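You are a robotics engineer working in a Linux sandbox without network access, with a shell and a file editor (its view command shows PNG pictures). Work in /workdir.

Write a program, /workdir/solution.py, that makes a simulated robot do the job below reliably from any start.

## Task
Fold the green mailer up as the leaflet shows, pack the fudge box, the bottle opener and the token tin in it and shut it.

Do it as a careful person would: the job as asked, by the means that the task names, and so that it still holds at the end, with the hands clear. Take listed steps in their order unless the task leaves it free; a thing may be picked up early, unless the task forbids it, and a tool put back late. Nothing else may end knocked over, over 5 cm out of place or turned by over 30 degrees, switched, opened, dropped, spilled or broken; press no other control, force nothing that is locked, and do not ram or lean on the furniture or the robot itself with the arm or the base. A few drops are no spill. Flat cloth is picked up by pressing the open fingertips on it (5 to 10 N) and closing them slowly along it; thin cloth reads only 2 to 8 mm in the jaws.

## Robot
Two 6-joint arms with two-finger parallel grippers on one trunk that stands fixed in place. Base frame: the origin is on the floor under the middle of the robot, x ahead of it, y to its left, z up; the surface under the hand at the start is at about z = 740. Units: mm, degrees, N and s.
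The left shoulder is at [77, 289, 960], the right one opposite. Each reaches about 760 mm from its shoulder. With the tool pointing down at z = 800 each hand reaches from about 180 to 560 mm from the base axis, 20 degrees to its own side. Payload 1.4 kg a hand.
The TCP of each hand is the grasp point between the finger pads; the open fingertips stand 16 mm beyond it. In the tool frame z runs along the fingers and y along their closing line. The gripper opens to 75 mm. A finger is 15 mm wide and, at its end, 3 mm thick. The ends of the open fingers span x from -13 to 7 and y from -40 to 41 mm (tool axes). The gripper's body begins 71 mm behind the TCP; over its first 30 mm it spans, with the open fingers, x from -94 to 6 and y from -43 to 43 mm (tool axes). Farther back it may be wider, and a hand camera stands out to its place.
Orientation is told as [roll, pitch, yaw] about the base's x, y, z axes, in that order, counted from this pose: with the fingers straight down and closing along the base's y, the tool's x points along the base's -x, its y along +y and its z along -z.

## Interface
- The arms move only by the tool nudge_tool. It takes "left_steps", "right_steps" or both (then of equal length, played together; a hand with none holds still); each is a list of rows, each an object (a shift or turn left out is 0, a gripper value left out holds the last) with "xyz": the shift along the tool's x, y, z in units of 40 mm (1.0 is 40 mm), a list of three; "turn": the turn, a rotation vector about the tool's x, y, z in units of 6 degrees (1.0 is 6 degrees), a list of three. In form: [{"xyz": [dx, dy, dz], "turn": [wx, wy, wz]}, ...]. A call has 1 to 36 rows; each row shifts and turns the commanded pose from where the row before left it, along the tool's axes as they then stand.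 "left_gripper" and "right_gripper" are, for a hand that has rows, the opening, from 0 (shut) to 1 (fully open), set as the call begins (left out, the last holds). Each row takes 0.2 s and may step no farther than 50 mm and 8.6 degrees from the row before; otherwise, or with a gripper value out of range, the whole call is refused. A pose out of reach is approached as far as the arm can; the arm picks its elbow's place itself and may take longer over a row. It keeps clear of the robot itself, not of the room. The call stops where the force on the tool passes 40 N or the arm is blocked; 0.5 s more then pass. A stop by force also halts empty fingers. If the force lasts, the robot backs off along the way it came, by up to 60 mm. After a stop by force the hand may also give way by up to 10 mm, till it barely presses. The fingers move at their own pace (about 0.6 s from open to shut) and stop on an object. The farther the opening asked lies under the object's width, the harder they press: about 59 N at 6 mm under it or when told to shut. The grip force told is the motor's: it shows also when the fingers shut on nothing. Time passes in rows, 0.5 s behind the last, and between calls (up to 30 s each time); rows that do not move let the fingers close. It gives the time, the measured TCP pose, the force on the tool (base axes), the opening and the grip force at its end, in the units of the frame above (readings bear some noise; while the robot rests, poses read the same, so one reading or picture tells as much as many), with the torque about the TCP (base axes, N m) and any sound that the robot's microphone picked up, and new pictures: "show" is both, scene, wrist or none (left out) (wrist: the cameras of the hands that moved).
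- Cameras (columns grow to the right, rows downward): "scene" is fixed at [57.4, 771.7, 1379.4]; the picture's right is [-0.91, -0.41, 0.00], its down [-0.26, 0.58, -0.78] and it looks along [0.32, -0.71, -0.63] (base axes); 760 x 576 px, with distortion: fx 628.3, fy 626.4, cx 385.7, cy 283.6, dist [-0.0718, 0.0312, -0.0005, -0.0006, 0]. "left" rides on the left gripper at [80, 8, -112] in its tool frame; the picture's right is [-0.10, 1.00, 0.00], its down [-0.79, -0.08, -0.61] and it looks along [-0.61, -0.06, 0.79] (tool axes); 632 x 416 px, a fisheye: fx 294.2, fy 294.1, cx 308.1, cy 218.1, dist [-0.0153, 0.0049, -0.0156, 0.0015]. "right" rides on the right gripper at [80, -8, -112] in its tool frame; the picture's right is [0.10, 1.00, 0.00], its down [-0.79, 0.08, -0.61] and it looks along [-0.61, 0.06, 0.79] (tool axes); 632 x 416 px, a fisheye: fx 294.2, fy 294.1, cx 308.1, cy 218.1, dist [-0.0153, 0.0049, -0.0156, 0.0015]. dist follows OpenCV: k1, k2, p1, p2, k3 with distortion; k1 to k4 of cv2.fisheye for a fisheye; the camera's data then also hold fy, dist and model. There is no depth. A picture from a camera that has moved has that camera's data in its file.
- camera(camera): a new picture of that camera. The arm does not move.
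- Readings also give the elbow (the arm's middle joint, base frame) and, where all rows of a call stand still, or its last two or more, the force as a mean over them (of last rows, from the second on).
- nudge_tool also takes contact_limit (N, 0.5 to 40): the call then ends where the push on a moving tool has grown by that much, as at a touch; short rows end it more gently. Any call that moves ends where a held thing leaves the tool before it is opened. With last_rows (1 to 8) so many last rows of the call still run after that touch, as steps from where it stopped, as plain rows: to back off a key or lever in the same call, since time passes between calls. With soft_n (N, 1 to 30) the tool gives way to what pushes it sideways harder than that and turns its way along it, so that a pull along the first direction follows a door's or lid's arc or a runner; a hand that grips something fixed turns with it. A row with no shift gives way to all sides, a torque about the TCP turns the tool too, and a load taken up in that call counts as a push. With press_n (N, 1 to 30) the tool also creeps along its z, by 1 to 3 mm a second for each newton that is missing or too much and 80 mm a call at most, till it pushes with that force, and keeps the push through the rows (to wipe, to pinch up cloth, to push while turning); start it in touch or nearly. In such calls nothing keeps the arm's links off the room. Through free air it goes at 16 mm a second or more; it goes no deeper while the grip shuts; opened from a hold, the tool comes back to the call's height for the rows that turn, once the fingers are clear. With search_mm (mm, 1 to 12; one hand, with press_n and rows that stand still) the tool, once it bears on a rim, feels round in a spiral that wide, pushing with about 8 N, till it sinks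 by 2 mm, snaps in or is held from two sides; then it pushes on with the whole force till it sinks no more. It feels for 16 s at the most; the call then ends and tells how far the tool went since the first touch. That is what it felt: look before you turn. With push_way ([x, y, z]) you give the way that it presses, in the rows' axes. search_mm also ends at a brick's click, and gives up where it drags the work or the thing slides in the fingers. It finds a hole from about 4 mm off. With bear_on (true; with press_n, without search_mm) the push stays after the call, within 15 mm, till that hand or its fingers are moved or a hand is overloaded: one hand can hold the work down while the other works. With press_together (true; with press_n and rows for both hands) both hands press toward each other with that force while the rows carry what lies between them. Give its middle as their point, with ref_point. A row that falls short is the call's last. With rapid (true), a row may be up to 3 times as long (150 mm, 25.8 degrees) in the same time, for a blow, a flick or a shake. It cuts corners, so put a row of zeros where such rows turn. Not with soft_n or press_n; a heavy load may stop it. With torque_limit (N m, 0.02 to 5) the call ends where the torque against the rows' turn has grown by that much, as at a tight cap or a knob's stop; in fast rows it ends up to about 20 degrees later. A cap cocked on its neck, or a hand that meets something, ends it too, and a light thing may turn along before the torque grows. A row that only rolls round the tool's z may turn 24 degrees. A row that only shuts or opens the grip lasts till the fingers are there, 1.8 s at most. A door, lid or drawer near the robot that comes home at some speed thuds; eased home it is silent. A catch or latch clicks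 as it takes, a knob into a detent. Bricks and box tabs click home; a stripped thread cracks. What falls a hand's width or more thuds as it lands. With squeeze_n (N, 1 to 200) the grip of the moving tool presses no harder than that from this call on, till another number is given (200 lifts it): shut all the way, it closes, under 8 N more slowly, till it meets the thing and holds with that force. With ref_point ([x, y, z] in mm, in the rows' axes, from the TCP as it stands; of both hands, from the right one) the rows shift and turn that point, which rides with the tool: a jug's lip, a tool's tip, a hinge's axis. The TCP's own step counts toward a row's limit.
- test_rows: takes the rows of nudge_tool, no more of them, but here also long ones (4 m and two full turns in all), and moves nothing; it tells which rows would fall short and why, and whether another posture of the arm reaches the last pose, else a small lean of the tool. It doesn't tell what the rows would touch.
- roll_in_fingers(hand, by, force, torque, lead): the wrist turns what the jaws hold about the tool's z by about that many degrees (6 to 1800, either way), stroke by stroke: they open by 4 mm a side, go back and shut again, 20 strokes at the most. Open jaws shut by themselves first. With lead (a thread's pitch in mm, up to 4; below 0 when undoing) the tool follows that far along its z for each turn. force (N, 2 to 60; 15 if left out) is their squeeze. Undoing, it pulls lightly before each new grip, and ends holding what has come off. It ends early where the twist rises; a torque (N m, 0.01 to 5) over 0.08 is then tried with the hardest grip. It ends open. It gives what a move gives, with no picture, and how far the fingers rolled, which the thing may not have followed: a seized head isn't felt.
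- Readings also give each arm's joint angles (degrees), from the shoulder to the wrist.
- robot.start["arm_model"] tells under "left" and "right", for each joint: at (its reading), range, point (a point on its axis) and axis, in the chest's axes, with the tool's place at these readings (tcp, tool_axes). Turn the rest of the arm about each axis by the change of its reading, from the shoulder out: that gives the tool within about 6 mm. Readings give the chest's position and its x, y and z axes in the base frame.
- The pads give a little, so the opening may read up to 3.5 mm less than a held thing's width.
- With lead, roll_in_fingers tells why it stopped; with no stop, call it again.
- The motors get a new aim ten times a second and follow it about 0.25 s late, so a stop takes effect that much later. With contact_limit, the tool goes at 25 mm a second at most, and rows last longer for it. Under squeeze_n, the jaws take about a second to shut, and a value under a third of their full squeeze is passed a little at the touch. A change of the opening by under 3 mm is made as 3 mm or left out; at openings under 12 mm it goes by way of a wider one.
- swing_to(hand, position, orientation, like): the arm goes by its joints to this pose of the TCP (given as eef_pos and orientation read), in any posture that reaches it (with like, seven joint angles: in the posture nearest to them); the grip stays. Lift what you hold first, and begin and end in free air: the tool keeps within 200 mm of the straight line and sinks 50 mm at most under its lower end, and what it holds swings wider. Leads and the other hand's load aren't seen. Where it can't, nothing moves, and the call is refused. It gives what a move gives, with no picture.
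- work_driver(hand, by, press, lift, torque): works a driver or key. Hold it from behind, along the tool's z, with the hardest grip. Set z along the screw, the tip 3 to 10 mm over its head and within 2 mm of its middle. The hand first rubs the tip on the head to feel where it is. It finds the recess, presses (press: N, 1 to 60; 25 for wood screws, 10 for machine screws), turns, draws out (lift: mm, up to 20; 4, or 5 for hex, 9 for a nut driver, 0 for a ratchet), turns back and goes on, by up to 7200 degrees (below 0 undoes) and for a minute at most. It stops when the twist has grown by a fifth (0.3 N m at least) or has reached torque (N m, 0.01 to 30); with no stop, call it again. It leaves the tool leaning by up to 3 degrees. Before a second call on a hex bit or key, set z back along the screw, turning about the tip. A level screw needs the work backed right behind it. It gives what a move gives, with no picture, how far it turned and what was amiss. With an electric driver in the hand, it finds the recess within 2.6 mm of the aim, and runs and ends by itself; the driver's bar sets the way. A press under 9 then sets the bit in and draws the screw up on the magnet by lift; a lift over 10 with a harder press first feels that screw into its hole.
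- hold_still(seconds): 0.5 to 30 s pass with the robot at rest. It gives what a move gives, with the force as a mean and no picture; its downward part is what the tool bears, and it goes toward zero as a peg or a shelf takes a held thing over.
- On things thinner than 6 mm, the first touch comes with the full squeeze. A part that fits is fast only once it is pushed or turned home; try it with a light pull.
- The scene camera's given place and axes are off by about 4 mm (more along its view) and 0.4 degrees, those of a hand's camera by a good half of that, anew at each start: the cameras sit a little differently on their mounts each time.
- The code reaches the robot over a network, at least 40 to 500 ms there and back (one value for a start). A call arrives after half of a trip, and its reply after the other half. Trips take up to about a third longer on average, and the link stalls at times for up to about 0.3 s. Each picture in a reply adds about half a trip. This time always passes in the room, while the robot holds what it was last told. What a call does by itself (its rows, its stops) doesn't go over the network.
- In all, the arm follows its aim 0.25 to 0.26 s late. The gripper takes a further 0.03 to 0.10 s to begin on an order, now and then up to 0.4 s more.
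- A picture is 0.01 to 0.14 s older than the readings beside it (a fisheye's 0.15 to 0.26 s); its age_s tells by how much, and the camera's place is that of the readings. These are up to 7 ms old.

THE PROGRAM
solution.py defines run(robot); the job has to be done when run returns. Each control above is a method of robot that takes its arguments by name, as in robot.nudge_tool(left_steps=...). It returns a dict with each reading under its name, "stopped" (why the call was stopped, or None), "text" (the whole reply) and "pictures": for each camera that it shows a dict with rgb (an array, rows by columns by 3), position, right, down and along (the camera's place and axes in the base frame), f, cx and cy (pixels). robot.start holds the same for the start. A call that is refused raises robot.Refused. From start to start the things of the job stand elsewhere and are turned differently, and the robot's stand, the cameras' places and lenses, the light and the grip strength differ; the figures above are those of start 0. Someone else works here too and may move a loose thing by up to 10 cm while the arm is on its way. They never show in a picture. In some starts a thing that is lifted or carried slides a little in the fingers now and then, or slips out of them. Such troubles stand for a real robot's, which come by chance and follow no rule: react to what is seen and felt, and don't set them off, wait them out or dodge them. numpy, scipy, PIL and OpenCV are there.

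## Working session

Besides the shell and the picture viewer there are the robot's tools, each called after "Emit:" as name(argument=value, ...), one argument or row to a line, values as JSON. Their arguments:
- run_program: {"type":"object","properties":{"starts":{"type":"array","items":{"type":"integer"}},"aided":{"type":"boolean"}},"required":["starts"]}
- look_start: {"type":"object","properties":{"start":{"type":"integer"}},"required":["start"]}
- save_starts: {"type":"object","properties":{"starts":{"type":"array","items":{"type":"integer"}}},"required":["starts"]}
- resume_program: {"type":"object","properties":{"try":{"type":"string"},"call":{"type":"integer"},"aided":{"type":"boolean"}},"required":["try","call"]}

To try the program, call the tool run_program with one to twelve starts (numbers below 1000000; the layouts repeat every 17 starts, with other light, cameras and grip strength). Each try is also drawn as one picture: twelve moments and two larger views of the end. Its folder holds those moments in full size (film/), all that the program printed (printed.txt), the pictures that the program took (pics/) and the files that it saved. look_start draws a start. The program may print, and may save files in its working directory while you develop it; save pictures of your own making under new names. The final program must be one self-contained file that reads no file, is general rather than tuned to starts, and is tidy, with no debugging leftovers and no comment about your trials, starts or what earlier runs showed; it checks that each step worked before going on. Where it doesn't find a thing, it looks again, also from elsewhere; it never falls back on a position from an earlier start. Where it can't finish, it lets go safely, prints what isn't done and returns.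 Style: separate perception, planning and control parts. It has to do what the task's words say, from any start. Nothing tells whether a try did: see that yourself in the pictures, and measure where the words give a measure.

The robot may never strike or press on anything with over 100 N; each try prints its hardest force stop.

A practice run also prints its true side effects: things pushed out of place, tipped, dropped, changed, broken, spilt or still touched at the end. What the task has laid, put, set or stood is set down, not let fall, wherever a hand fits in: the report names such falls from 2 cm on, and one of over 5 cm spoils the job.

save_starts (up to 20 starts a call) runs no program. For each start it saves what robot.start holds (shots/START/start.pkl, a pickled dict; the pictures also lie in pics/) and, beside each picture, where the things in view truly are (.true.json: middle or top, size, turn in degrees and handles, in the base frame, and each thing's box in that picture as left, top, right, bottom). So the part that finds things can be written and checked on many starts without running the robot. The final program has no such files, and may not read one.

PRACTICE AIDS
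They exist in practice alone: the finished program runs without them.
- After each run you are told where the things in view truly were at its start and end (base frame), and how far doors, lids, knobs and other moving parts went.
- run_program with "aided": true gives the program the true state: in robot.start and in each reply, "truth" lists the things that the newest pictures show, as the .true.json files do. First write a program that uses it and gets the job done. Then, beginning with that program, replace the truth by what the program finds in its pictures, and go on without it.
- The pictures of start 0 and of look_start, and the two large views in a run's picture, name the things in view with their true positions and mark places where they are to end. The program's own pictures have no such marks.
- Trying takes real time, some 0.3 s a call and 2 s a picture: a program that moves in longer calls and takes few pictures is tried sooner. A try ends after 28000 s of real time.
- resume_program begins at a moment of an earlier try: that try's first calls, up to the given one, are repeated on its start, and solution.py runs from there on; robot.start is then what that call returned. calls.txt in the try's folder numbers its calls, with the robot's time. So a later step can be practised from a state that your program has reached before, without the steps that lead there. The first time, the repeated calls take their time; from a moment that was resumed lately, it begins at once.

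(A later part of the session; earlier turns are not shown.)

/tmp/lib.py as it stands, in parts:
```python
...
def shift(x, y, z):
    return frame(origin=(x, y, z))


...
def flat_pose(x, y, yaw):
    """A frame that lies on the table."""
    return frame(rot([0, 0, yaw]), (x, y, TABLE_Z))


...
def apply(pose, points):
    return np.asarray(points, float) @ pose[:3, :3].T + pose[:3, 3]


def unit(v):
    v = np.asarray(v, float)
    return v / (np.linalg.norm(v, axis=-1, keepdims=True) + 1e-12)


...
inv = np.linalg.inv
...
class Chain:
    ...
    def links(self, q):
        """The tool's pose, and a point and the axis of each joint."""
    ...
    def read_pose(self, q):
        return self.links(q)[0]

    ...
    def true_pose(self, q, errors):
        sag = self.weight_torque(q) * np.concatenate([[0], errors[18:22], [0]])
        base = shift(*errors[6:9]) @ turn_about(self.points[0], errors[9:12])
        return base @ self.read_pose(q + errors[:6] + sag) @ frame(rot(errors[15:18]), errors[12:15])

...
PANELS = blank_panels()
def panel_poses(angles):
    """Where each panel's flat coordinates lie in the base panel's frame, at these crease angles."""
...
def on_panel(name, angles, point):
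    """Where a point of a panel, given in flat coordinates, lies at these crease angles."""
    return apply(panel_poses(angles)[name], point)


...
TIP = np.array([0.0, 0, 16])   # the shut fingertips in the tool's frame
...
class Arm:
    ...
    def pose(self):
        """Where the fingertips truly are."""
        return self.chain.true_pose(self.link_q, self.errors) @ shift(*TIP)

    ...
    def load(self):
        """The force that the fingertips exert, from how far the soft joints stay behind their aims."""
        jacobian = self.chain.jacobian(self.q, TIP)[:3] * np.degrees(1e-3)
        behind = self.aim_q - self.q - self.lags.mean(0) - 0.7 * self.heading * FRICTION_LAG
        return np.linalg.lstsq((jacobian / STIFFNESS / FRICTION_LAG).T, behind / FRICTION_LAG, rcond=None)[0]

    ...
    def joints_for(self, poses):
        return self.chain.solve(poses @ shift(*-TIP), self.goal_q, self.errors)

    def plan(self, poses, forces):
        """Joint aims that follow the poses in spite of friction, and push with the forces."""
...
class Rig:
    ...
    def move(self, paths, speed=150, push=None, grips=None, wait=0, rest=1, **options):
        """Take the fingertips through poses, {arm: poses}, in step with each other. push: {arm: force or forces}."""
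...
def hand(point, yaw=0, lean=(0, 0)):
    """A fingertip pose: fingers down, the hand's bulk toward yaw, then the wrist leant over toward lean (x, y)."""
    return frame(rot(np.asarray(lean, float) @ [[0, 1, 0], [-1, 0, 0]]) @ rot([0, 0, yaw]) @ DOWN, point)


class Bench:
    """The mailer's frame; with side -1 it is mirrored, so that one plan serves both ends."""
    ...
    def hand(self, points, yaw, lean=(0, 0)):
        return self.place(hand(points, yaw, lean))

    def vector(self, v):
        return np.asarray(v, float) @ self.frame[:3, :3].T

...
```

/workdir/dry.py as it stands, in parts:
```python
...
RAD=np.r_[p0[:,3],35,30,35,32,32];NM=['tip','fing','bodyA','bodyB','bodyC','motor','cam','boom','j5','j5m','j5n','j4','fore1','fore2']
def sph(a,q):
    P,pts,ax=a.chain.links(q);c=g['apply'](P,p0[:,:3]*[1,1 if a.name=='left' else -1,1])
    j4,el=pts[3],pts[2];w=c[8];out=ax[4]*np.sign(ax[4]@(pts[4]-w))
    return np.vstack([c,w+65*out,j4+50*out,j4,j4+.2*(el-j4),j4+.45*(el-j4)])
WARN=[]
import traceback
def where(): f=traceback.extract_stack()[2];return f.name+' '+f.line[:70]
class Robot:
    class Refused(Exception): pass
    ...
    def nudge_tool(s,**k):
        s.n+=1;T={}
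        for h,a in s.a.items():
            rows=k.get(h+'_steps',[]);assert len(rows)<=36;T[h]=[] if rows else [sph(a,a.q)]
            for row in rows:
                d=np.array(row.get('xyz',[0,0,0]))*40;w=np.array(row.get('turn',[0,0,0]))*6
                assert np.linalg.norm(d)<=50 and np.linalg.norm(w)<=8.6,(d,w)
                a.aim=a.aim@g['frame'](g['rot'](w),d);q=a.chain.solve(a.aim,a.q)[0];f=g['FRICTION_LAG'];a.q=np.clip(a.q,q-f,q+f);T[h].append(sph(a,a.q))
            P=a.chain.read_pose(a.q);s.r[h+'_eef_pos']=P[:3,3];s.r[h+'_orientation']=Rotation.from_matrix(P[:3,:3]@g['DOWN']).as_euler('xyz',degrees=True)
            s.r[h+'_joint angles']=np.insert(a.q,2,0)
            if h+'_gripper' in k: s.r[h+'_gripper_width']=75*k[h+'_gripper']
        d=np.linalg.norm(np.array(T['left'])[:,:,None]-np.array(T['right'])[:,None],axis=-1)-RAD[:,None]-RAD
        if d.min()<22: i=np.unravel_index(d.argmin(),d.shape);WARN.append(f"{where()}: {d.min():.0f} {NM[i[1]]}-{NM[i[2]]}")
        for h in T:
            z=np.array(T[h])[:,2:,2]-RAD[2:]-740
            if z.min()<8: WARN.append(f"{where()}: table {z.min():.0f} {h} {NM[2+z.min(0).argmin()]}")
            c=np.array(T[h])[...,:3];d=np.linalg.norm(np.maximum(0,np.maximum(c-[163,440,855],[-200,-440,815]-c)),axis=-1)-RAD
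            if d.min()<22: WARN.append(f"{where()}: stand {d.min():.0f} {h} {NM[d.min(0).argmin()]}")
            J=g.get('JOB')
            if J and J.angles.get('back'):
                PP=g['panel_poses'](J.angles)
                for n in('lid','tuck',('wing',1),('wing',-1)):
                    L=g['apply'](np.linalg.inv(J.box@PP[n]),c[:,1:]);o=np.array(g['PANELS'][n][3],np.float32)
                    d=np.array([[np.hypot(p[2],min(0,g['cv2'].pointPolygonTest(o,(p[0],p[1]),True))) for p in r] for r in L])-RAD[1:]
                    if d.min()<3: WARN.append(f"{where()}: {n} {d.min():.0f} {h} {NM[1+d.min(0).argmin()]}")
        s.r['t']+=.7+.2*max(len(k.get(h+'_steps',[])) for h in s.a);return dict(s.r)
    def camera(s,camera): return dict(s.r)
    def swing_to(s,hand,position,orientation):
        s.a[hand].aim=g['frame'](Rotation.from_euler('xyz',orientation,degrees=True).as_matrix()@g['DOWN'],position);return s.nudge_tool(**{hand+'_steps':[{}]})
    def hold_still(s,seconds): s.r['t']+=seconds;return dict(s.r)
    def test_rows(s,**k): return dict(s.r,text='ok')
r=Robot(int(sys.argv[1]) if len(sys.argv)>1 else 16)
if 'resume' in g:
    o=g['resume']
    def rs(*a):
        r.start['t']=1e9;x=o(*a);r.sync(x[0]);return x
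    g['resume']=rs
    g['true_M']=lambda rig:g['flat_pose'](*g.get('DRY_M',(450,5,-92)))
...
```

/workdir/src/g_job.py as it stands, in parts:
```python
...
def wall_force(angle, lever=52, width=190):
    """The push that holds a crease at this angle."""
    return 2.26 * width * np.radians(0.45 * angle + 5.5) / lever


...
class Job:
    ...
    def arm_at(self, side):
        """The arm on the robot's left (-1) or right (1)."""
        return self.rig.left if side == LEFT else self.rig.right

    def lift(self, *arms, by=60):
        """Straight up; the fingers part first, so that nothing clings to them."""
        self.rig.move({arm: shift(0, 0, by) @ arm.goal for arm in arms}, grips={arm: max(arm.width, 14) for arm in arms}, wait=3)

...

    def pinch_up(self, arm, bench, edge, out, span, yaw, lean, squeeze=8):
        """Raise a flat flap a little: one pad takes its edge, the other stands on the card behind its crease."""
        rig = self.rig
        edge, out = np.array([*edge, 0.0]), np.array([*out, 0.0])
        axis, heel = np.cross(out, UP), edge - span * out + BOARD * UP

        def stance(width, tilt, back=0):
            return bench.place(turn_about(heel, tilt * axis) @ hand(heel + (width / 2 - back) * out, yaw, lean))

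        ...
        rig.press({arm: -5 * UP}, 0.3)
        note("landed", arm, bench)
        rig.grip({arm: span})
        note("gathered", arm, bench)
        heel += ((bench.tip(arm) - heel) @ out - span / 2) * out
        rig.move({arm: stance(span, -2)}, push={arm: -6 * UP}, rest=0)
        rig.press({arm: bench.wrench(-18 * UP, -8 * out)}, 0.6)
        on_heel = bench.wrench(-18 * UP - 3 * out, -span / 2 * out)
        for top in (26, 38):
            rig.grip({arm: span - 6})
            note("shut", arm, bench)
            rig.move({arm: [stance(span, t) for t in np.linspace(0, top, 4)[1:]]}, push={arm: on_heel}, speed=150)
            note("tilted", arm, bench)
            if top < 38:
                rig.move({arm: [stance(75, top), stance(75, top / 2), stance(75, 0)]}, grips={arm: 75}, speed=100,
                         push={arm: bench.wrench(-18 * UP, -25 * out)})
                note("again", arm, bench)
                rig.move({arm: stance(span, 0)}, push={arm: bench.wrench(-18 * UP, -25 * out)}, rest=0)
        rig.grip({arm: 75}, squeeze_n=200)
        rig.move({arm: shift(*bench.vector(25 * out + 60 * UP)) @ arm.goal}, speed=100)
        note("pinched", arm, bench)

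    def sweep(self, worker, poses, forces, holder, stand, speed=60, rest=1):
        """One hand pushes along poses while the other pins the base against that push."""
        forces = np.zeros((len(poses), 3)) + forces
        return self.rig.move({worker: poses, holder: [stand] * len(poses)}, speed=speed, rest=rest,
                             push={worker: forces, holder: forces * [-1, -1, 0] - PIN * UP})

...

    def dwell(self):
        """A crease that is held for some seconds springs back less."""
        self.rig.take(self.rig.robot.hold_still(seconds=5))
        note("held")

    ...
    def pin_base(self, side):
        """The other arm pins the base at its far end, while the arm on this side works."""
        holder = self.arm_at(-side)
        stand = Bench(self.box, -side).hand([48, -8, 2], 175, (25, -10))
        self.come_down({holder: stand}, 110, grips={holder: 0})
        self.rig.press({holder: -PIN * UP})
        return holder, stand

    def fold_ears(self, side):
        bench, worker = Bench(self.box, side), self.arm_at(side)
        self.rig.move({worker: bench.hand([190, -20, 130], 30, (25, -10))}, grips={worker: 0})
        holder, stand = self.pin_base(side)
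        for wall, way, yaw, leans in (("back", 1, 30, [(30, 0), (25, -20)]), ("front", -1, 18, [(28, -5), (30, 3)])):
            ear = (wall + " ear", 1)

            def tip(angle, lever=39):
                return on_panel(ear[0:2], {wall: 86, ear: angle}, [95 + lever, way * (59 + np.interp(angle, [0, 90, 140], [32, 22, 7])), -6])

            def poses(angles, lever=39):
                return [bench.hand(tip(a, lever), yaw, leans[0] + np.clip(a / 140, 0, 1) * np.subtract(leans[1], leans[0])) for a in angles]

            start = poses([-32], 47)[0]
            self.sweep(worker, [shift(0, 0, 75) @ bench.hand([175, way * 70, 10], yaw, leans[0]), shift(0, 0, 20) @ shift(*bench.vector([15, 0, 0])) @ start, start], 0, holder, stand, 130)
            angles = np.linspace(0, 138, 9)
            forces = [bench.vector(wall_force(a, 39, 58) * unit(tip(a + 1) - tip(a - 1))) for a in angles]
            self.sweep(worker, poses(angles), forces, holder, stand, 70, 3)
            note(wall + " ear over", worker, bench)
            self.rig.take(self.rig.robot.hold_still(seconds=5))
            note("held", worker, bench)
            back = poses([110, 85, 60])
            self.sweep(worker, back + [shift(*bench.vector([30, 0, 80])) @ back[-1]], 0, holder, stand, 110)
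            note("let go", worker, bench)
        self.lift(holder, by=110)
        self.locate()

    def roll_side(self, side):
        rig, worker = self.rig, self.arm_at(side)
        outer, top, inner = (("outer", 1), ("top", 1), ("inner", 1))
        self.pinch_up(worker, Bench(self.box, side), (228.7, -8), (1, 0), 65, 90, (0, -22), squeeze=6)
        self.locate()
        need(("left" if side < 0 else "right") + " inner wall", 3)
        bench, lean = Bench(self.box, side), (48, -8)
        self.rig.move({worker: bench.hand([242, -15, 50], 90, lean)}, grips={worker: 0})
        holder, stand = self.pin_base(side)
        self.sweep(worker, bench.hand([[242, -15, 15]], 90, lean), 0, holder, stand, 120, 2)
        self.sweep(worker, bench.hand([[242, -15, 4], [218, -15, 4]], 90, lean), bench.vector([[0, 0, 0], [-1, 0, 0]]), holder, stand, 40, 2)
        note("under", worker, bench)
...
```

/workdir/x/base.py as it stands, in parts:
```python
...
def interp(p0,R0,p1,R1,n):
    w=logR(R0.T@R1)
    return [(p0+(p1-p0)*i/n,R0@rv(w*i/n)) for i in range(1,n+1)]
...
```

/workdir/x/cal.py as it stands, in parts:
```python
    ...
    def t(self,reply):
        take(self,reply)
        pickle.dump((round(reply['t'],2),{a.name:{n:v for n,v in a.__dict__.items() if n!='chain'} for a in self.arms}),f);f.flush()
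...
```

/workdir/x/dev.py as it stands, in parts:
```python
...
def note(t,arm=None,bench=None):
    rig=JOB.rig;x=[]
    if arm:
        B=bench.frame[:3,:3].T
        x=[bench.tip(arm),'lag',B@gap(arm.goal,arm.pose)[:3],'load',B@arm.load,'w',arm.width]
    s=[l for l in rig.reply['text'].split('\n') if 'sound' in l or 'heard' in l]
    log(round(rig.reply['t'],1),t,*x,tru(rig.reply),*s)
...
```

```bash
cd /workdir
./mk 29:end "fold_ears 1" "roll_side 1"
```

```text
resume 029_start16 call 135 t 290.6 290.6 end.pkl
dry ok 56 calls 141 s
fold_ears self.sweep(worker, poses(angles), forces, holder, stand, 70, 3): ('wing', 1) 3 right bodyB
roll_side self.sweep(worker, [straddle(50, t, 47) for t in (32, 16, 0)], inward,: 13 bodyC-bodyB
roll_side rig.grip({worker: 36}): 13 bodyC-bodyB
roll_side self.sweep(worker, [straddle(36, 0, 42), straddle(36, 0, 22)], inward,: 20 bodyC-bodyB
roll_side rig.grip({worker: 22}): 21 bodyC-bodyB
```

```bash
cd /workdir; sed -i 's/hand(\[48, -8, 2\], 175, (25, -10))/hand([42, -22, 2], 90, (12, -16))/; s/self.come_down({holder: stand}, 110, grips={holder: 0})/self.rig.move({holder: shift(0, 0, 110) @ stand}, grips={holder: 0}, speed=200, rest=0)\n        self.come_down({holder: stand}, 50)/' src/g_job.py; ./mk 29:end "fold_ears 1" "roll_side 1"
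```

```text
resume 029_start16 call 135 t 290.6 290.6 end.pkl
dry ok 57 calls 134 s
fold_ears self.sweep(worker, poses(angles), forces, holder, stand, 70, 3): ('wing', 1) 3 right bodyB
roll_side self.sweep(worker, [straddle(50, t, 47) for t in (32, 16, 0)], inward,: 9 j5m-j5m
roll_side rig.grip({worker: 36}): 9 j5m-j5m
roll_side self.sweep(worker, [straddle(36, 0, 42), straddle(36, 0, 22)], inward,: 16 j5m-j5m
roll_side rig.grip({worker: 22}): 16 j5m-j5m
```

Emit:
resume_program(
  try="029_start16",
  call=135,
  aided=true,
)

```text
start 16: the program ran to its end; ended at 446 s after 67 calls; force stops 0; side effects: none; picture: runs/030_start16/film.png
truly, at the start (base frame, mm): green mailer middle [448.0, 8.0, 741.0], turned -94.0 degrees; fudge box middle [599.0, 433.0, 748.0], turned 173.0 degrees; green mailer inside top [452.0, 7.0, 743.0], turned -94.0 degrees; bottle opener middle [699.0, -274.0, 748.0], turned -14.0 degrees; token tin middle [587.0, -212.0, 748.0], turned 62.0 degrees; green mailer left front ear middle [367.0, 134.0, 741.0], turned to -0.0 degrees (shut 90.0, open 0.0); green mailer front wall middle [358.0, 13.0, 741.0], turned to -0.0 degrees (shut 90.0, open 0.0); green mailer left outer wall middle [456.0, 137.0, 741.0], turned to -0.0 degrees (shut 90.0, open 0.0); green mailer left wall top middle [459.0, 172.0, 741.0], turned to 0.0 degrees (shut 90.0, open 0.0); green mailer right front ear middle [351.0, -108.0, 741.0], turned to -0.0 degrees (shut 90.0, open 0.0); green mailer left inner wall middle [461.0, 206.0, 741.0], turned to 0.0 degrees (shut 90.0, open 0.0); green mailer left back ear middle [545.0, 123.0, 741.0], turned to 0.0 degrees (shut 90.0, open 0.0); green mailer right outer wall middle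 [440.0, -122.0, 741.0], turned to -0.0 degrees (shut 90.0, open 0.0); green mailer back wall middle [538.0, 2.0, 741.0], turned to -0.0 degrees (shut 90.0, open 0.0); green mailer right wall top middle [437.0, -157.0, 741.0], turned to 0.0 degrees (shut 90.0, open 0.0); green mailer right inner wall middle [435.0, -191.0, 741.0], turned to 0.0 degrees (shut 90.0, open 0.0)
truly, at the end (base frame, mm): green mailer middle [430.0, 25.0, 741.0], turned -87.0 degrees; fudge box middle [599.0, 433.0, 748.0], turned 173.0 degrees; green mailer inside top [434.0, 25.0, 743.0], turned -87.0 degrees; bottle opener middle [699.0, -274.0, 748.0], turned -14.0 degrees; token tin middle [587.0, -212.0, 748.0], turned 62.0 degrees; green mailer left front ear middle [377.0, 118.0, 780.0], turned to 87.0 degrees (shut 90.0, open 0.0); green mailer right lid wing middle [514.0, -80.0, 861.0], turned to 0.3 degrees (shut 90.0, open 0.0); green mailer lid middle [507.0, 30.0, 860.0], turned to 10.4 degrees (shut 90.0, open 0.0); green mailer right front ear middle [372.0, -99.0, 772.0], turned to 14.8 degrees (shut 90.0, open 0.0); green mailer front wall middle [358.0, 21.0, 770.0], turned to 65.9 degrees (shut 90.0, open 0.0); green mailer left lid wing middle [500.0, 140.0, 861.0], turned to 0.6 degrees (shut 90.0, open 0.0); green mailer right back ear middle [478.0, -77.0, 777.0], turned to 67.9 degrees (shut 90.0, open 0.0); green mailer right inner wall middle [440.0, -144.0, 786.0], turned to 20.2 degrees (shut 90.0, open 0.0); green mailer tuck flap middle [503.0, 30.0, 944.0], turned to 20.5 degrees (shut 90.0, open 0.0); green mailer right outer wall middle [437.0, -104.0, 746.0], turned to 7.5 degrees (shut 90.0, open 0.0); green mailer back wall middle [496.0, 29.0, 772.0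], turned to 76.0 degrees (shut 90.0, open 0.0)
truly, parts that move: green mailer left front ear turns from 90 (shut) to 0 (open) degrees: -0 at the start, -8.2 to 148.9 on the way, 87 at the end; green mailer front wall turns from 90 (shut) to 0 (open) degrees: -0 at the start, -0 to 140.3 on the way, 65.9 at the end; green mailer left outer wall turns from 90 (shut) to 0 (open) degrees: -0 at the start, -1.6 to 0.2 on the way, 0 at the end; green mailer left wall top turns from 90 (shut) to 0 (open) degrees: 0 at the start, 0 to 0.4 on the way, 0.3 at the end; green mailer right front ear turns from 90 (shut) to 0 (open) degrees: -0 at the start, -8.2 to 36.1 on the way, 14.8 at the end; green mailer left inner wall turns from 90 (shut) to 0 (open) degrees: 0 at the start, 0 to 0 on the way, -0 at the end; green mailer left back ear turns from 90 (shut) to 0 (open) degrees: 0 at the start, -0.7 to 25.3 on the way, 25.3 at the end; green mailer right outer wall turns from 90 (shut) to 0 (open) degrees: -0 at the start, -0.1 to 21.3 on the way, 7.5 at the end
```

```bash
cd /workdir; ./lg | grep -v -E "landed|gathered|again"
```

```text
== fold_ears 1 290.6 | 
309.2 back ear over [61 18.7 10.7] lag [9.9 9.4 0.4] load [-1.4 4 -0.8] w 0 | M=[395 3 741 -89 0] R back ear=117.1 back=60.2 front=82.1
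315 held [61.3 19.5 10] lag [9.6 8.6 1] load [-1 3.5 -0.2] w 0 | 
317.4 let go [150.5 31.7 107.7] lag [0.4 -1 0.9] load [1.6 -1.5 2.3] w 0 | R back ear=64.7 back=61.7
323.1 front ear over [83.2 -49.1 5] lag [-12.3 21 6] load [-12.8 5.4 -9.3] w 0 | M=[408 10 742 -81 0] R front ear=35.9 back=64.4 front=93.9
328.9 held [82.7 -48.4 5.2] lag [-11.8 20.3 5.9] load [-12.2 4.9 -8.8] w 0 | 
331.4 let go [151.6 -29.4 107.3] lag [-0.8 -1.3 1.3] load [0.8 -0.9 1.4] w 0 | R front ear=16.9 front=82.3
334.1 located | lid=11.9 tuck flap=20.7 R front ear=_
== fold_ears -1 334.1 | 
353.1 back ear over [67.8 32.8 14.4] lag [3.1 -4.7 -3.3] load [-2 1.4 -1.3] w 0 | L back ear=20.7 M=[409 12 741 -81 0] back=73.2 lid=9.7 tuck flap=_
359 held [66.9 34.3 15.3] lag [4 -6.2 -4.2] load [-1.6 1.1 -1] w 0 | 
361.4 let go [150.9 30.7 109.8] lag [-0 0.1 -1.1] load [1.5 -1.2 1.8] w 0 | L back ear=25
367.1 front ear over [68.3 -34.5 10.3] lag [2.6 6.4 0.8] load [-1.8 -0.6 -0.2] w 0 | L front ear=148.4 M=[411 11 741 -82 0] front=78.8
372.9 held [67.7 -34.5 10.6] lag [3.2 6.4 0.4] load [-1 -1 0.2] w 0 | 
375.3 let go [150 -30.3 110.9] lag [0.8 -0.4 -2.3] load [1.4 -0.5 1.6] w 0 | L front ear=87.3
377.9 located | R front ear=16.8 back=_
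== roll_side 1 377.9 | 
393 shut [199.1 -4.4 5] lag [-1.7 -3.6 -3.5] load [0.4 -0.3 -19] w 61.1 | 
395.4 tilted [194.1 -5 19.6] lag [-0 -3 -2.8] load [-2.4 -1 -12.9] w 58.4 | R inner=29
400.6 shut [199.6 -3.4 6.9] lag [-2.2 -4.6 -4.3] load [1.4 -1.1 -15.7] w 58.7 | 
402.8 tilted [179 -0.3 23.6] lag [11.5 -7.7 -1] load [-1.3 -3.8 -10.6] w 58.1 | M=[426 24 741 -85 0] R back ear=80.2 R inner=35.4 R top=4.6
406 pinched [214.7 -6.8 80.4] lag [0.8 -1.2 2.2] load [0.8 -1.4 -0.6] w 74.9 | M=[429 25 741 -87 0] R back ear=68 R inner=11.9 R top=_
406 located | 
423.7 under [217.8 -14.3 2] lag [0.2 -0.7 2] load [-1.5 -0.3 -0.5] w 0 | R inner=15.3 R top=1.7 back=77.7 front=78.2
427.1 raised [124.4 -15.3 79.3] lag [0.6 0.3 -4.3] load [-2.5 1.9 -0.9] w 0 | R front ear=32.6 R inner=40 R outer=21.3 R top=65.7 front=56.7
430.4 upright [81.6 -21.2 66.2] lag [2.2 1.2 -0.7] load [-3.8 1.7 -1.2] w 49.8 | R back ear=91.2 R front ear=17.5 R inner=45.5 R outer=13.2 R top=102 front=46.4
433.8 rolled [57.8 -25.3 49.2] lag [17.7 5.3 -2.2] load [0.7 -0.8 1.2] w 49.8 | R back ear=67.9 R front ear=14.8 R inner=20.2 R outer=7.5 R top=52 front=65.9
436.8 down [67.4 -22.8 23.6] lag [15.1 2.8 -1.6] load [-0.1 0 -0.9] w 36 | 
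439.4 near [84.1 -22.8 16.1] lag [8.4 2.8 3.9] load [0.3 0.1 0.9] w 21.8 | back=76.4
441.2 shut [84.5 -22.8 16.3] lag [8 2.8 3.7] load [0.5 -0.5 1.9] w 0 | 
442.9 open [83.9 -23.4 16.1] lag [8.6 3.4 3.9] load [0.6 -0.5 2] w 35 | 
445.2 located | lid=10.4 tuck flap=20.5 L back ear=_ R top=_
== end 445.2 | 
```

```bash
cd /workdir
cat > hull.py <<'E'
import numpy as np
def box(x,y,z,st=7):
    g=np.stack(np.meshgrid(*[np.linspace(a,b,max(2,int((b-a)/st)+1)) for a,b in(x,y,z)],indexing='ij'),-1)
    m=np.ones(g.shape[:3],bool);m[1:-1,1:-1,1:-1]=False;return g[m]
def ball(c,r,n=60):
    i=np.arange(n)+.5;p=np.arccos(1-2*i/n);t=np.pi*(1+5**.5)*i
    return np.array(c)+r*np.c_[np.cos(t)*np.sin(p),np.sin(t)*np.sin(p),np.cos(p)]
def hull(w,side=1):
    """points in the tool frame, names"""
    P={}
    f=[]
    for z in np.arange(16,-72,-5.):
        x0=np.interp(-z,[-16,10,35,55,71],[-13,-27,-52,-88,-90]);t=np.interp(-z,[-16,44,71],[3,22,22])
        for s in(-1,1):
            for x in np.linspace(x0,7,max(2,int((7-x0)/7))):
                f+=[[x,s*w/2,z],[x,s*min(w/2+t,max(43,w/2+3)),z]]
    f=np.array(f);P['tip']=f[f[:,2]>-15];P['finger']=f[f[:,2]<=-15]
    P['body']=box((-94,6),(-43,43),(-101,-71))
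    P['motor']=np.array([[-43+33*np.cos(a),33*np.sin(a),z] for a in np.arange(0,6.28,.25) for z in np.arange(-101,-200,-8)])
    P['cam']=np.vstack([ball((88,8*side,-120),24),box((-10,80),(-6,6),(-135,-120))])
    return P
E
python3 - <<'E'
p='dry.py';s=open(p).read()
s=s.replace("WARN=[]\n","WARN=[]\nsys.path.insert(0,'/workdir');from hull import hull,ball\nfrom matplotlib_free import polydist\n")
i=s.index("            J=g.get('JOB')");j=s.index("        s.r['t']+=.7")
s=s[:i]+'''            J=g.get('JOB')
            if J and J.angles.get('back') and Q[h]:
                a=s.a[h];H=hull(s.r[h+'_gripper_width'],1 if h=='left' else -1);PP=g['panel_poses'](J.angles)
                err=J.rig.left.errors if h=='left' else J.rig.right.errors
                qs=np.array(Q[h]);qs=np.vstack([qs,(qs[1:]+qs[:-1])/2]);TP=a.chain.true_pose(qs,err);best={}
                C={k:np.einsum('nij,pj->npi',TP[:,:3,:3],v)+TP[:,None,:3,3] for k,v in H.items()}
                off=TP[:,:3,3]-a.chain.read_pose(qs)[:,:3,3];S=np.array([sph(a,q) for q in qs])+off[:,None]
                for i in range(9,14): C[NM[i]]=S[:,i,None]+ball((0,0,0),RAD[i])
                for n in J.__dict__.get('avoid',('lid','tuck',('wing',1),('wing',-1))):
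                    for k,c in C.items():
                        if k=='tip': continue
                        L=g['apply'](np.linalg.inv(J.box@PP[n]),c.reshape(-1,3));L=L[np.abs(L[:,2])<15]
                        if len(L):
                            d=np.hypot(L[:,2]-1.3,polydist(np.array(g['PANELS'][n][3]),L[:,:2])).min()
                            if d<10 and d<best.get(n,(99,))[0]: best[n]=(d,k)
                if best: WARN.append(f"{where()}: {h} "+' '.join(f'{n}:{k}={d:.0f}' for n,(d,k) in best.items()))
                z=min((c[...,2].min()-740,k) for k,c in C.items() if k!='tip')
                if z[0]<4: WARN.append(f"{where()}: {h} table {z[1]}={z[0]:.0f}")
'''+s[j:]
s=s.replace("s.n+=1;T={}","s.n+=1;T={};Q={'left':[],'right':[]}").replace("T[h].append(sph(a,a.q))","T[h].append(sph(a,a.q));Q[h].append(a.q)")
s=s.replace('''            z=np.array(T[h])[:,2:,2]-RAD[2:]-740
            if z.min()<8: WARN.append(f"{where()}: table {z.min():.0f} {h} {NM[2+z.min(0).argmin()]}")
''','')
s=s.replace("from matplotlib_free import polydist\n",'''def polydist(o,p):
    a=o[None];b=np.roll(o,-1,0)[None];p=p[:,None];t=np.clip(((p-a)*(b-a)).sum(-1)/((b-a)**2).sum(-1),0,1)
    d=np.linalg.norm(p-a-t[...,None]*(b-a),axis=-1).min(1)
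    c=((a[...,1]>p[...,1])!=(b[...,1]>p[...,1]))&(p[...,0]<(b[...,0]-a[...,0])*(p[...,1]-a[...,1])/(b[...,1]-a[...,1]+1e-9)+a[...,0])
    return np.where(c.sum(1)%2,0,d)
''')
s=s.replace("def where(): f=traceback.extract_stack()[2];return f.name+' '+f.line[:70]","def where():\n    F=[f for f in traceback.extract_stack() if 'solution' in f.filename];f=F[1];return f.name+' '+f.line[:60].replace('self.','')+(' >'+F[2].line[:30] if F[2].name not in('move','send','sweep','press','grip') else '')")
open(p,'w').write(s)
E
time ./mk 29:end "fold_ears 1" "roll_side 1"
```

```text
resume 029_start16 call 135 t 290.6 290.6 end.pkl
Traceback (most recent call last):
  File "/workdir/dry.py", line 78, in <module>
    g['run'](r);print('dry ok',r.n,'calls',round(r.r['t']),'s');print('\n'.join(dict.fromkeys(WARN)))
    ~~~~~~~~^^^
  File "/workdir/solution.py", line 997, in run
    mark(s);w=s.split();getattr(job,w[0])(*map(int,w[1:]))
                        ~~~~~~~~~~~~~~~~~^^^^^^^^^^^^^^^^^
  File "/workdir/solution.py", line 817, in fold_ears
    self.rig.move({worker: bench.hand([190, -20, 130], 30, (25, -10))}, grips={worker: 0})
    ~~~~~~~~~~~~~^^^^^^^^^^^^^^^^^^^^^^^^^^^^^^^^^^^^^^^^^^^^^^^^^^^^^^^^^^^^^^^^^^^^^^^^^
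  File "/workdir/solution.py", line 521, in move
    done = self.send(aims, grips, **options)
  File "/workdir/solution.py", line 498, in send
    self.take(self.robot.nudge_tool(**call))
              ~~~~~~~~~~~~~~~~~~~~~^^^^^^^^
  File "/workdir/dry.py", line 64, in nudge_tool
    s.r['t']+=.7+.2*max(len(k.get(h+'_steps',[])) for h in s.a);return dict(s.r)
                    ~~~^^^^^^^^^^^^^^^^^^^^^^^^^^^^^^^^^^^^^^^^
  File "/workdir/dry.py", line 64, in <genexpr>
    s.r['t']+=.7+.2*max(len(k.get(h+'_steps',[])) for h in s.a);return dict(s.r)
                            ^^^^^
AttributeError: 'str' object has no attribute 'get'

real	0m1.209s
user	0m1.101s
sys	0m0.185s
```

```bash
cd /workdir; python3 - <<'E'
p='dry.py';s=open(p).read()
s=s.replace("for k,c in C.items():\n                        if k=='tip'","for kk,c in C.items():\n                        if kk=='tip'").replace("best[n]=(d,k)","best[n]=(d,kk)")
open(p,'w').write(s)
E
cat > plan.py <<'E'
"""interactive clearance helper"""
import sys,pickle;sys.path.insert(0,'/workdir');sys.path.insert(0,'/tmp')
from lib import *
from hull import hull,ball
np.set_printoptions(precision=0,suppress=True,linewidth=160)
ST=pickle.load(open('/workdir/shots/16/start.pkl','rb'));ARM={1:Arm('right',ST),-1:Arm('left',ST)}
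def polydist(o,p):
    a=o[None];b=np.roll(o,-1,0)[None];p=p[:,None];t=np.clip(((p-a)*(b-a)).sum(-1)/((b-a)**2).sum(-1),0,1)
    d=np.linalg.norm(p-a-t[...,None]*(b-a),axis=-1).min(1)
    c=((a[...,1]>p[...,1])!=(b[...,1]>p[...,1]))&(p[...,0]<(b[...,0]-a[...,0])*(p[...,1]-a[...,1])/(b[...,1]-a[...,1]+1e-9)+a[...,0])
    return np.where(c.sum(1)%2,0,d)
def cloud(side,pose,w=0):
    a=ARM[side];q,m=a.joints_for(pose[None]);q=q[0];T=pose@shift(*-TIP)
    C={k:apply(T,v) for k,v in hull(w,-side).items()}
    P,pts,ax=a.chain.links(q);off=T[:3,3]-P[:3,3];j4,el=pts[3]+off,pts[2]+off;wr=apply(T,[-43,0,-166]);out=ax[4]*np.sign(ax[4]@(pts[4]+off-wr))
    for n,c,r in(('j5m',wr+65*out,35),('j5n',j4+50*out,30),('j4',j4,35),('f1',j4+.2*(el-j4),32),('f2',j4+.45*(el-j4),32)): C[n]=ball(c,r,150)
    marg=np.minimum(q-a.chain.limits[:,0],a.chain.limits[:,1]-q)
    return C,m[0],marg
def clear(side,pose,box,angles,names=('lid','tuck',('wing',1),('wing',-1)),w=0,skip=('tip',)):
    C,m,marg=cloud(side,pose,w);PP=panel_poses(angles);best=(99,'')
    for k,c in C.items():
        if k in skip: continue
        for n in names:
            L=apply(inv(box@PP[n]),c);L=L[np.abs(L[:,2])<best[0]]
            if len(L):
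                d=np.hypot(L[:,2]-1.3,polydist(np.array(PANELS[n][3]),L[:,:2])).min()
                if d<best[0]: best=(d,f'{k}-{n if isinstance(n,str) else n[0]}')
        if c[:,2].min()-740<best[0] and k!='finger': best=(c[:,2].min()-740,k+'-table')
        d=np.linalg.norm(np.maximum(0,np.maximum(c-[163,440,855],[-200,-440,815]-c)),axis=-1).min()-22
        if d<best[0]: best=(d,k+'-stand')
    return best[0],best[1],m,marg.min(),marg.argmin()+1
def show(*a,**k):
    r=clear(*a,**k);return f'{r[0]:.0f}:{r[1]} j{r[4]}:{r[3]:.0f}'+(f' MISS{r[2]:.0f}' if r[2]>1 else '')
E
cat > /tmp/t.py <<'E'
exec(open('/workdir/plan.py').read())
box=flat_pose(400,0,-90);B=Bench(box,1);A=dict(back=82,lid=13,tuck=22,front=80)
def tip(a,way,lever=39): return on_panel(('back ear' if way>0 else 'front ear',1),{'back':78,'front':78,('back ear',1):a,('front ear',1):a},[95+lever,way*(59+22),-6])
for a,lever in((-32,47),(0,39),(45,39),(90,39),(135,39)):
    print(a,tip(a,1,lever))
    R=[]
    for yaw in(10,20,30,45,60):
        for lx in(15,25,35,45):
            for ly in(10,0,-10,-20,-30,-40):
                r=clear(1,B.hand(tip(a,1,lever),yaw,(lx,ly)),box,A)
                if r[2]<1 and r[3]>5: R.append((round(r[0]),yaw,lx,ly,r[1],round(r[3])))
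    R.sort(reverse=True)
    for r in R[:7]: print('   ',r)
E
time python3 /tmp/t.py
```

```text
-32 [131.  94.  16.]
    (37, 45, 35, -10, 'body-table', 54)
    (36, 60, 35, 0, 'cam-wing', 45)
    (31, 60, 35, -10, 'body-wing', 54)
    (29, 60, 45, -20, 'body-wing', 45)
    (28, 30, 35, -20, 'body-table', 46)
    (27, 60, 45, -10, 'body-table', 44)
    (27, 45, 35, -20, 'body-wing', 56)
0 [134.  71.  21.]
    (36, 60, 45, -30, 'body-wing', 47)
    (34, 45, 35, -40, 'body-wing', 42)
    (33, 60, 35, 10, 'finger-wing', 29)
    (32, 60, 35, -40, 'body-wing', 43)
    (31, 45, 35, 0, 'finger-wing', 51)
    (31, 30, 35, -10, 'finger-wing', 49)
    (31, 20, 35, -10, 'body-table', 40)
45 [128.  42.  27.]
    (46, 30, 25, -40, 'body-wing', 33)
    (45, 45, 35, -40, 'body-table', 35)
    (43, 60, 45, -30, 'body-table', 45)
    (43, 20, 15, -40, 'body-wing', 30)
    (43, 10, 15, -40, 'finger-wing', 20)
    (42, 60, 35, -40, 'finger-wing', 36)
    (41, 45, 25, -40, 'body-wing', 35)
90 [102.  25.  31.]
    (53, 10, 15, -40, 'finger-wing', 15)
    (49, 20, 15, -40, 'body-wing', 26)
    (47, 30, 25, -40, 'finger-wing', 31)
    (45, 20, 25, -40, 'body-table', 26)
    (42, 45, 35, -40, 'finger-wing', 32)
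    (41, 30, 15, -40, 'body-wing', 33)
    (41, 10, 25, -30, 'body-wing', 17)
135 [73. 32. 30.]
    (42, 10, 15, -40, 'finger-wing', 12)
    (36, 20, 25, -40, 'body-wing', 22)
    (34, 10, 25, -40, 'body-table', 12)
    (33, 20, 15, -40, 'body-wing', 22)
    (32, 30, 35, -40, 'body-wing', 31)
    (28, 10, 25, -30, 'body-wing', 13)
    (27, 45, 45, -40, 'body-wing', 28)
real	0m6.928s
user	0m7.037s
sys	0m0.076s
```

```bash
cd /workdir; python3 - <<'E'
p='src/g_job.py';s=open(p).read()
i=s.index('    def fold_ears(');j=s.index('    def roll_side(')
new='''    def fold_ears(self, side):
        bench, worker = Bench(self.box, side), self.arm_at(side)
        self.rig.move({worker: bench.hand([200, -10, 110], 35, (30, -10))}, grips={worker: 0})
        holder, stand = self.pin_base(side)
        # ear angle, the hand's yaw and lean
        for wall, way, grips in (("back", 1, [[-32, 45, 33, -5], [0, 45, 33, -3], [45, 30, 27, -28], [90, 22, 20, -38], [135, 22, 20, -38]]),
                                 ("front", -1, [[-32, 20, 25, -12], [90, 20, 22, -5], [135, 20, 27, 0]])):
            ear, grips = (wall + " ear", 1), np.array(grips)

            def tip(angle, lever=40):
                return on_panel(ear, {wall: 78, ear: angle}, [95 + lever, way * 78, -6])

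            def pose(angle, lever=40):
                yaw, *lean = [np.interp(angle, grips[:, 0], column) for column in grips.T[1:]]
                return bench.hand(tip(angle, lever), yaw, lean)

            start = pose(-32, 47)
            self.sweep(worker, [shift(*bench.vector(v)) @ start for v in ([50, -25 * way, 45], [35, 0, 15], [0, 0, 0])], 0, holder, stand, 140, 0)
            angles = np.linspace(0, 135, 9)
            forces = [bench.vector(wall_force(a, 40, 58) * unit((tip(a + 1) - tip(a - 1)) * [1, 1, 0])) for a in angles]
            self.sweep(worker, [pose(a) for a in angles[:4]], forces[:4], holder, stand, 80, 0)
            note(wall + " ear 50", worker, bench)
            self.sweep(worker, [pose(a) for a in angles[4:]], forces[4:], holder, stand, 80, 2)
            note(wall + " ear over", worker, bench)
            self.dwell(3)
            back = [pose(a) for a in (110, 80, 45)]
            self.sweep(worker, back + [shift(*bench.vector([55, -25 * way, 45])) @ back[-1]], 0, holder, stand, 130, 0)
            note("let go", worker, bench)
        self.lift(holder, by=110)
        self.locate()

'''
s=s[:i]+new+s[j:]
s=s.replace('def dwell(self):','def dwell(self, seconds=5):').replace('hold_still(seconds=5)','hold_still(seconds=seconds)')
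s=s.replace("def pinch_up(self, arm, bench, edge, out, span, yaw, lean, squeeze=8):","def pinch_up(self, arm, bench, edge, out, span, yaw, lean, squeeze=8, tilts=(26, 38)):")
s=s.replace("for top in (26, 38):","for top in tilts:").replace("if top < 38:","if top < tilts[-1]:")
s=s.replace("(228.7, -8), (1, 0), 65, 90, (0, -22), squeeze=6)","(228.7, -8), (1, 0), 65, 90, (0, -25), 6, (24, 26))")
open(p,'w').write(s)
E
./mk 29:end "fold_ears 1" "roll_side 1"
```

```text
resume 029_start16 call 135 t 290.6 290.6 end.pkl
dry ok 61 calls 126 s
roll_side sweep(worker, [straddle(50, t, 47) for t in (32, 16, 0): 9 j5m-j5m
roll_side rig.grip({worker: 36}): 9 j5m-j5m
roll_side sweep(worker, [straddle(36, 0, 42), straddle(36, 0, 22): 16 j5m-j5m
roll_side rig.grip({worker: 22}): 16 j5m-j5m
```

Emit:
resume_program(
  try="029_start16",
  call=135,
  aided=true,
)

```text
start 16: the program ran to its end; ended at 445 s after 70 calls; force stops 0; side effects: none; picture: runs/031_start16/film.png
truly, at the start (base frame, mm): green mailer middle [448.0, 8.0, 741.0], turned -94.0 degrees; fudge box middle [599.0, 433.0, 748.0], turned 173.0 degrees; green mailer inside top [452.0, 7.0, 743.0], turned -94.0 degrees; bottle opener middle [699.0, -274.0, 748.0], turned -14.0 degrees; token tin middle [587.0, -212.0, 748.0], turned 62.0 degrees; green mailer left front ear middle [367.0, 134.0, 741.0], turned to -0.0 degrees (shut 90.0, open 0.0); green mailer front wall middle [358.0, 13.0, 741.0], turned to -0.0 degrees (shut 90.0, open 0.0); green mailer left outer wall middle [456.0, 137.0, 741.0], turned to -0.0 degrees (shut 90.0, open 0.0); green mailer left wall top middle [459.0, 172.0, 741.0], turned to 0.0 degrees (shut 90.0, open 0.0); green mailer right front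 ear middle [351.0, -108.0, 741.0], turned to -0.0 degrees (shut 90.0, open 0.0); green mailer left inner wall middle [461.0, 206.0, 741.0], turned to 0.0 degrees (shut 90.0, open 0.0); green mailer left back ear middle [545.0, 123.0, 741.0], turned to 0.0 degrees (shut 90.0, open 0.0); green mailer right outer wall middle [440.0, -122.0, 741.0], turned to -0.0 degrees (shut 90.0, open 0.0); green mailer back wall middle [538.0, 2.0, 741.0], turned to -0.0 degrees (shut 90.0, open 0.0); green mailer right wall top middle [437.0, -157.0, 741.0], turned to 0.0 degrees (shut 90.0, open 0.0); green mailer right inner wall middle [435.0, -191.0, 741.0], turned to 0.0 degrees (shut 90.0, open 0.0)
truly, at the end (base frame, mm): green mailer middle [395.0, 6.0, 741.0], turned -89.0 degrees; fudge box middle [599.0, 433.0, 748.0], turned 173.0 degrees; green mailer inside top [399.0, 6.0, 743.0], turned -89.0 degrees; bottle opener middle [699.0, -274.0, 748.0], turned -14.0 degrees; token tin middle [587.0, -212.0, 748.0], turned 62.0 degrees; green mailer right inner wall middle [397.0, -107.0, 827.0], turned to 44.3 degrees (shut 90.0, open 0.0); green mailer right wall top middle [398.0, -126.0, 799.0], turned to 24.3 degrees (shut 90.0, open 0.0); green mailer right front ear middle [350.0, -93.0, 779.0], turned to 83.1 degrees (shut 90.0, open 0.0); green mailer left front ear middle [346.0, 102.0, 779.0], turned to 83.7 degrees (shut 90.0, open 0.0); green mailer right outer wall middle [397.0, -109.0, 769.0], turned to 58.9 degrees (shut 90.0, open 0.0); green mailer front wall middle [324.0, 4.0, 770.0], turned to 67.5 degrees (shut 90.0, open 0.0); green mailer right back ear middle [444.0, -92.0, 779.0], turned to 81.4 degrees (shut 90.0, open 0.0); green mailer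 left back ear middle [440.0, 107.0, 779.0], turned to 78.9 degrees (shut 90.0, open 0.0); green mailer right lid wing middle [493.0, -103.0, 856.0], turned to 0.3 degrees (shut 90.0, open 0.0); green mailer lid middle [490.0, 8.0, 856.0], turned to 11.2 degrees (shut 90.0, open 0.0); green mailer left lid wing middle [488.0, 118.0, 856.0], turned to 0.6 degrees (shut 90.0, open 0.0)
truly, parts that move: green mailer left front ear turns from 90 (shut) to 0 (open) degrees: -0 at the start, -0.8 to 145.9 on the way, 83.7 at the end; green mailer front wall turns from 90 (shut) to 0 (open) degrees: -0 at the start, -0 to 86.7 on the way, 67.5 at the end; green mailer left outer wall turns from 90 (shut) to 0 (open) degrees: -0 at the start, -0 to 0.4 on the way, 0.4 at the end; green mailer left wall top turns from 90 (shut) to 0 (open) degrees: 0 at the start, 0 to 0.3 on the way, 0.3 at the end; green mailer right front ear turns from 90 (shut) to 0 (open) degrees: -0 at the start, -0.8 to 144.6 on the way, 83.1 at the end; green mailer left inner wall turns from 90 (shut) to 0 (open) degrees: 0 at the start, 0 to 0 on the way, -0 at the end; green mailer left back ear turns from 90 (shut) to 0 (open) degrees: 0 at the start, -0.7 to 137.6 on the way, 78.9 at the end; green mailer right outer wall turns from 90 (shut) to 0 (open) degrees: -0 at the start, -0.1 to 102.3 on the way, 58.9 at the end
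```

```bash
cd /workdir; ./lg | grep -v -E "landed|gathered|again"
```

```text
== fold_ears 1 290.6 | 
308.4 back ear 50 [123.9 25.3 18.1] lag [2.1 11.9 7.3] load [-3.8 4.9 -1.8] w 0 | M=[394 3 741 -89 0] R back ear=59.6 back=77.9 front=82.1
310.6 back ear over [61.5 33.9 37.1] lag [10.4 -3.7 -10.2] load [-2.7 3.1 -2.5] w 0 | R back ear=141.2 back=73.8 lid=11.2
314.5 held | 
316.5 let go [184 24 73.2] lag [-0.5 -8.7 -3.5] load [3.5 -6.6 3.5] w 0 | R back ear=81.4 lid=_
320.3 front ear 50 [127.9 -37.7 24] lag [-1.8 0.4 1.3] load [-3 2.3 -2.5] w 0 | R front ear=43.7 front=84.6
322.3 front ear over [62.8 -35.3 31.3] lag [9.1 5.1 -4.5] load [-1.2 -0.8 -0.1] w 0 | R front ear=144.1 front=73.8
326.1 held | 
328.4 let go [184.1 -11.2 70.1] lag [-0.6 -4.1 -0.4] load [1.8 -2.7 3.4] w 0 | R front ear=83.1
331.1 located | lid=11.2 tuck flap=21.5 back=_
== fold_ears -1 331.1 | 
348.9 back ear 50 [125.8 24.6 18.7] lag [0.2 12.7 6.7] load [-4.8 5.4 -1.8] w 0 | L back ear=59.5 back=77.3 lid=_ tuck flap=_
351.1 back ear over [65.4 31.3 30.3] lag [6.5 -1 -3.4] load [-2.2 2.5 0.1] w 0 | L back ear=137.1 M=[396 4 741 -89 0] back=74.2 lid=11.1
355.1 held | 
357.2 let go [183.8 23.8 73.5] lag [-0.4 -8.5 -3.8] load [3.8 -7 2.8] w 0 | L back ear=79.1 lid=_
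360.9 front ear 50 [127.8 -42 22.9] lag [-1.8 4.7 2.5] load [-2.7 2.4 -2.1] w 0 | L front ear=36.2 front=86.7
362.9 front ear over [63.1 -35.4 30.7] lag [8.7 5.2 -3.8] load [-0.8 -1.4 -0.1] w 0 | L front ear=145.3 front=73.5
366.8 held | 
369 let go [182.6 -8.5 69.7] lag [0.9 -6.8 0] load [4.3 -6.4 5.3] w 0 | L front ear=83.9
371.6 located | lid=11.1 back=_
== roll_side 1 371.6 | 
385.4 shut [199.9 -5.6 5.6] lag [-1.7 -2.4 -4.1] load [0.2 1 -20.6] w 61.7 | 
387.8 tilted [194.4 -5.7 19.6] lag [1.1 -2.3 -3.8] load [-1.9 -0.5 -13.9] w 58.1 | M=[394 4 742 -89 0] R inner=26.7
392.7 shut [199.6 -3.9 7.6] lag [-1.4 -4.1 -5] load [1.3 -0 -16.9] w 58.7 | 
394.5 tilted [193.2 -5 20.4] lag [1.8 -3 -3.6] load [-2 -0.9 -13.4] w 58.1 | R inner=29.7 R top=_
397.8 pinched [219.4 -9.2 75.2] lag [0.6 1.2 1.6] load [1 0.6 -2.1] w 74.9 | R inner=8.8
397.8 located | 
415 under [226.9 -16.1 2.9] lag [-8.9 1.1 1.1] load [-6.7 2.6 -4.3] w 0 | back=74.2 front=73.4 lid=11.1 R back ear=_
418.4 raised [124.5 -15.5 77.5] lag [0.5 0.5 -2.5] load [-2.2 1.2 -0.7] w 0 | R back ear=82.5 R inner=14.1 R outer=69.8 R top=4.4 lid=_
421.7 upright [81.3 -27.5 67.3] lag [2.5 7.5 -1.8] load [-6.5 4.6 -2.8] w 49.8 | R back ear=131.7 R front ear=129.9 R inner=25.3 R outer=99.5 R top=24 back=72.6 front=72.1
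425.1 rolled [64.9 -20.9 58.4] lag [10.6 0.9 -11.5] load [-2.4 2 -6.6] w 49.8 | R back ear=130.3 R front ear=127.8 R inner=55.3 R outer=100.7 R top=40.1 back=68.4 front=68.9
428.3 down [68.5 -18.8 59.5] lag [14 -1.2 -37.5] load [-8.5 11.9 -29.7] w 37.6 | R front ear=130.6 R inner=69 R top=29.4
435.4 near [73.1 -17.5 64.1] lag [19.4 -2.5 -44.1] load [-6.3 11.5 -28.4] w 25.4 | R back ear=132.3 R front ear=131.9 R inner=76.4 R outer=102.1 R top=21.9
441.2 shut [73.3 -17.3 64.1] lag [19.2 -2.7 -44.1] load [-6.4 11.6 -28.7] w 25.1 | 
442.5 open [70.7 -14.7 60.8] lag [21.8 -5.3 -40.8] load [-4.8 9.2 -24.4] w 35 | R back ear=129.2 R front ear=129.3 R inner=68.3 R top=30.7
444.8 located | M=[395 6 741 -89 0] R back ear=81.4 R front ear=83.1 R inner=44.3 R outer=58.9 R top=24.3 front=67.5 lid=11.2 back=_
== end 444.8 | 
```

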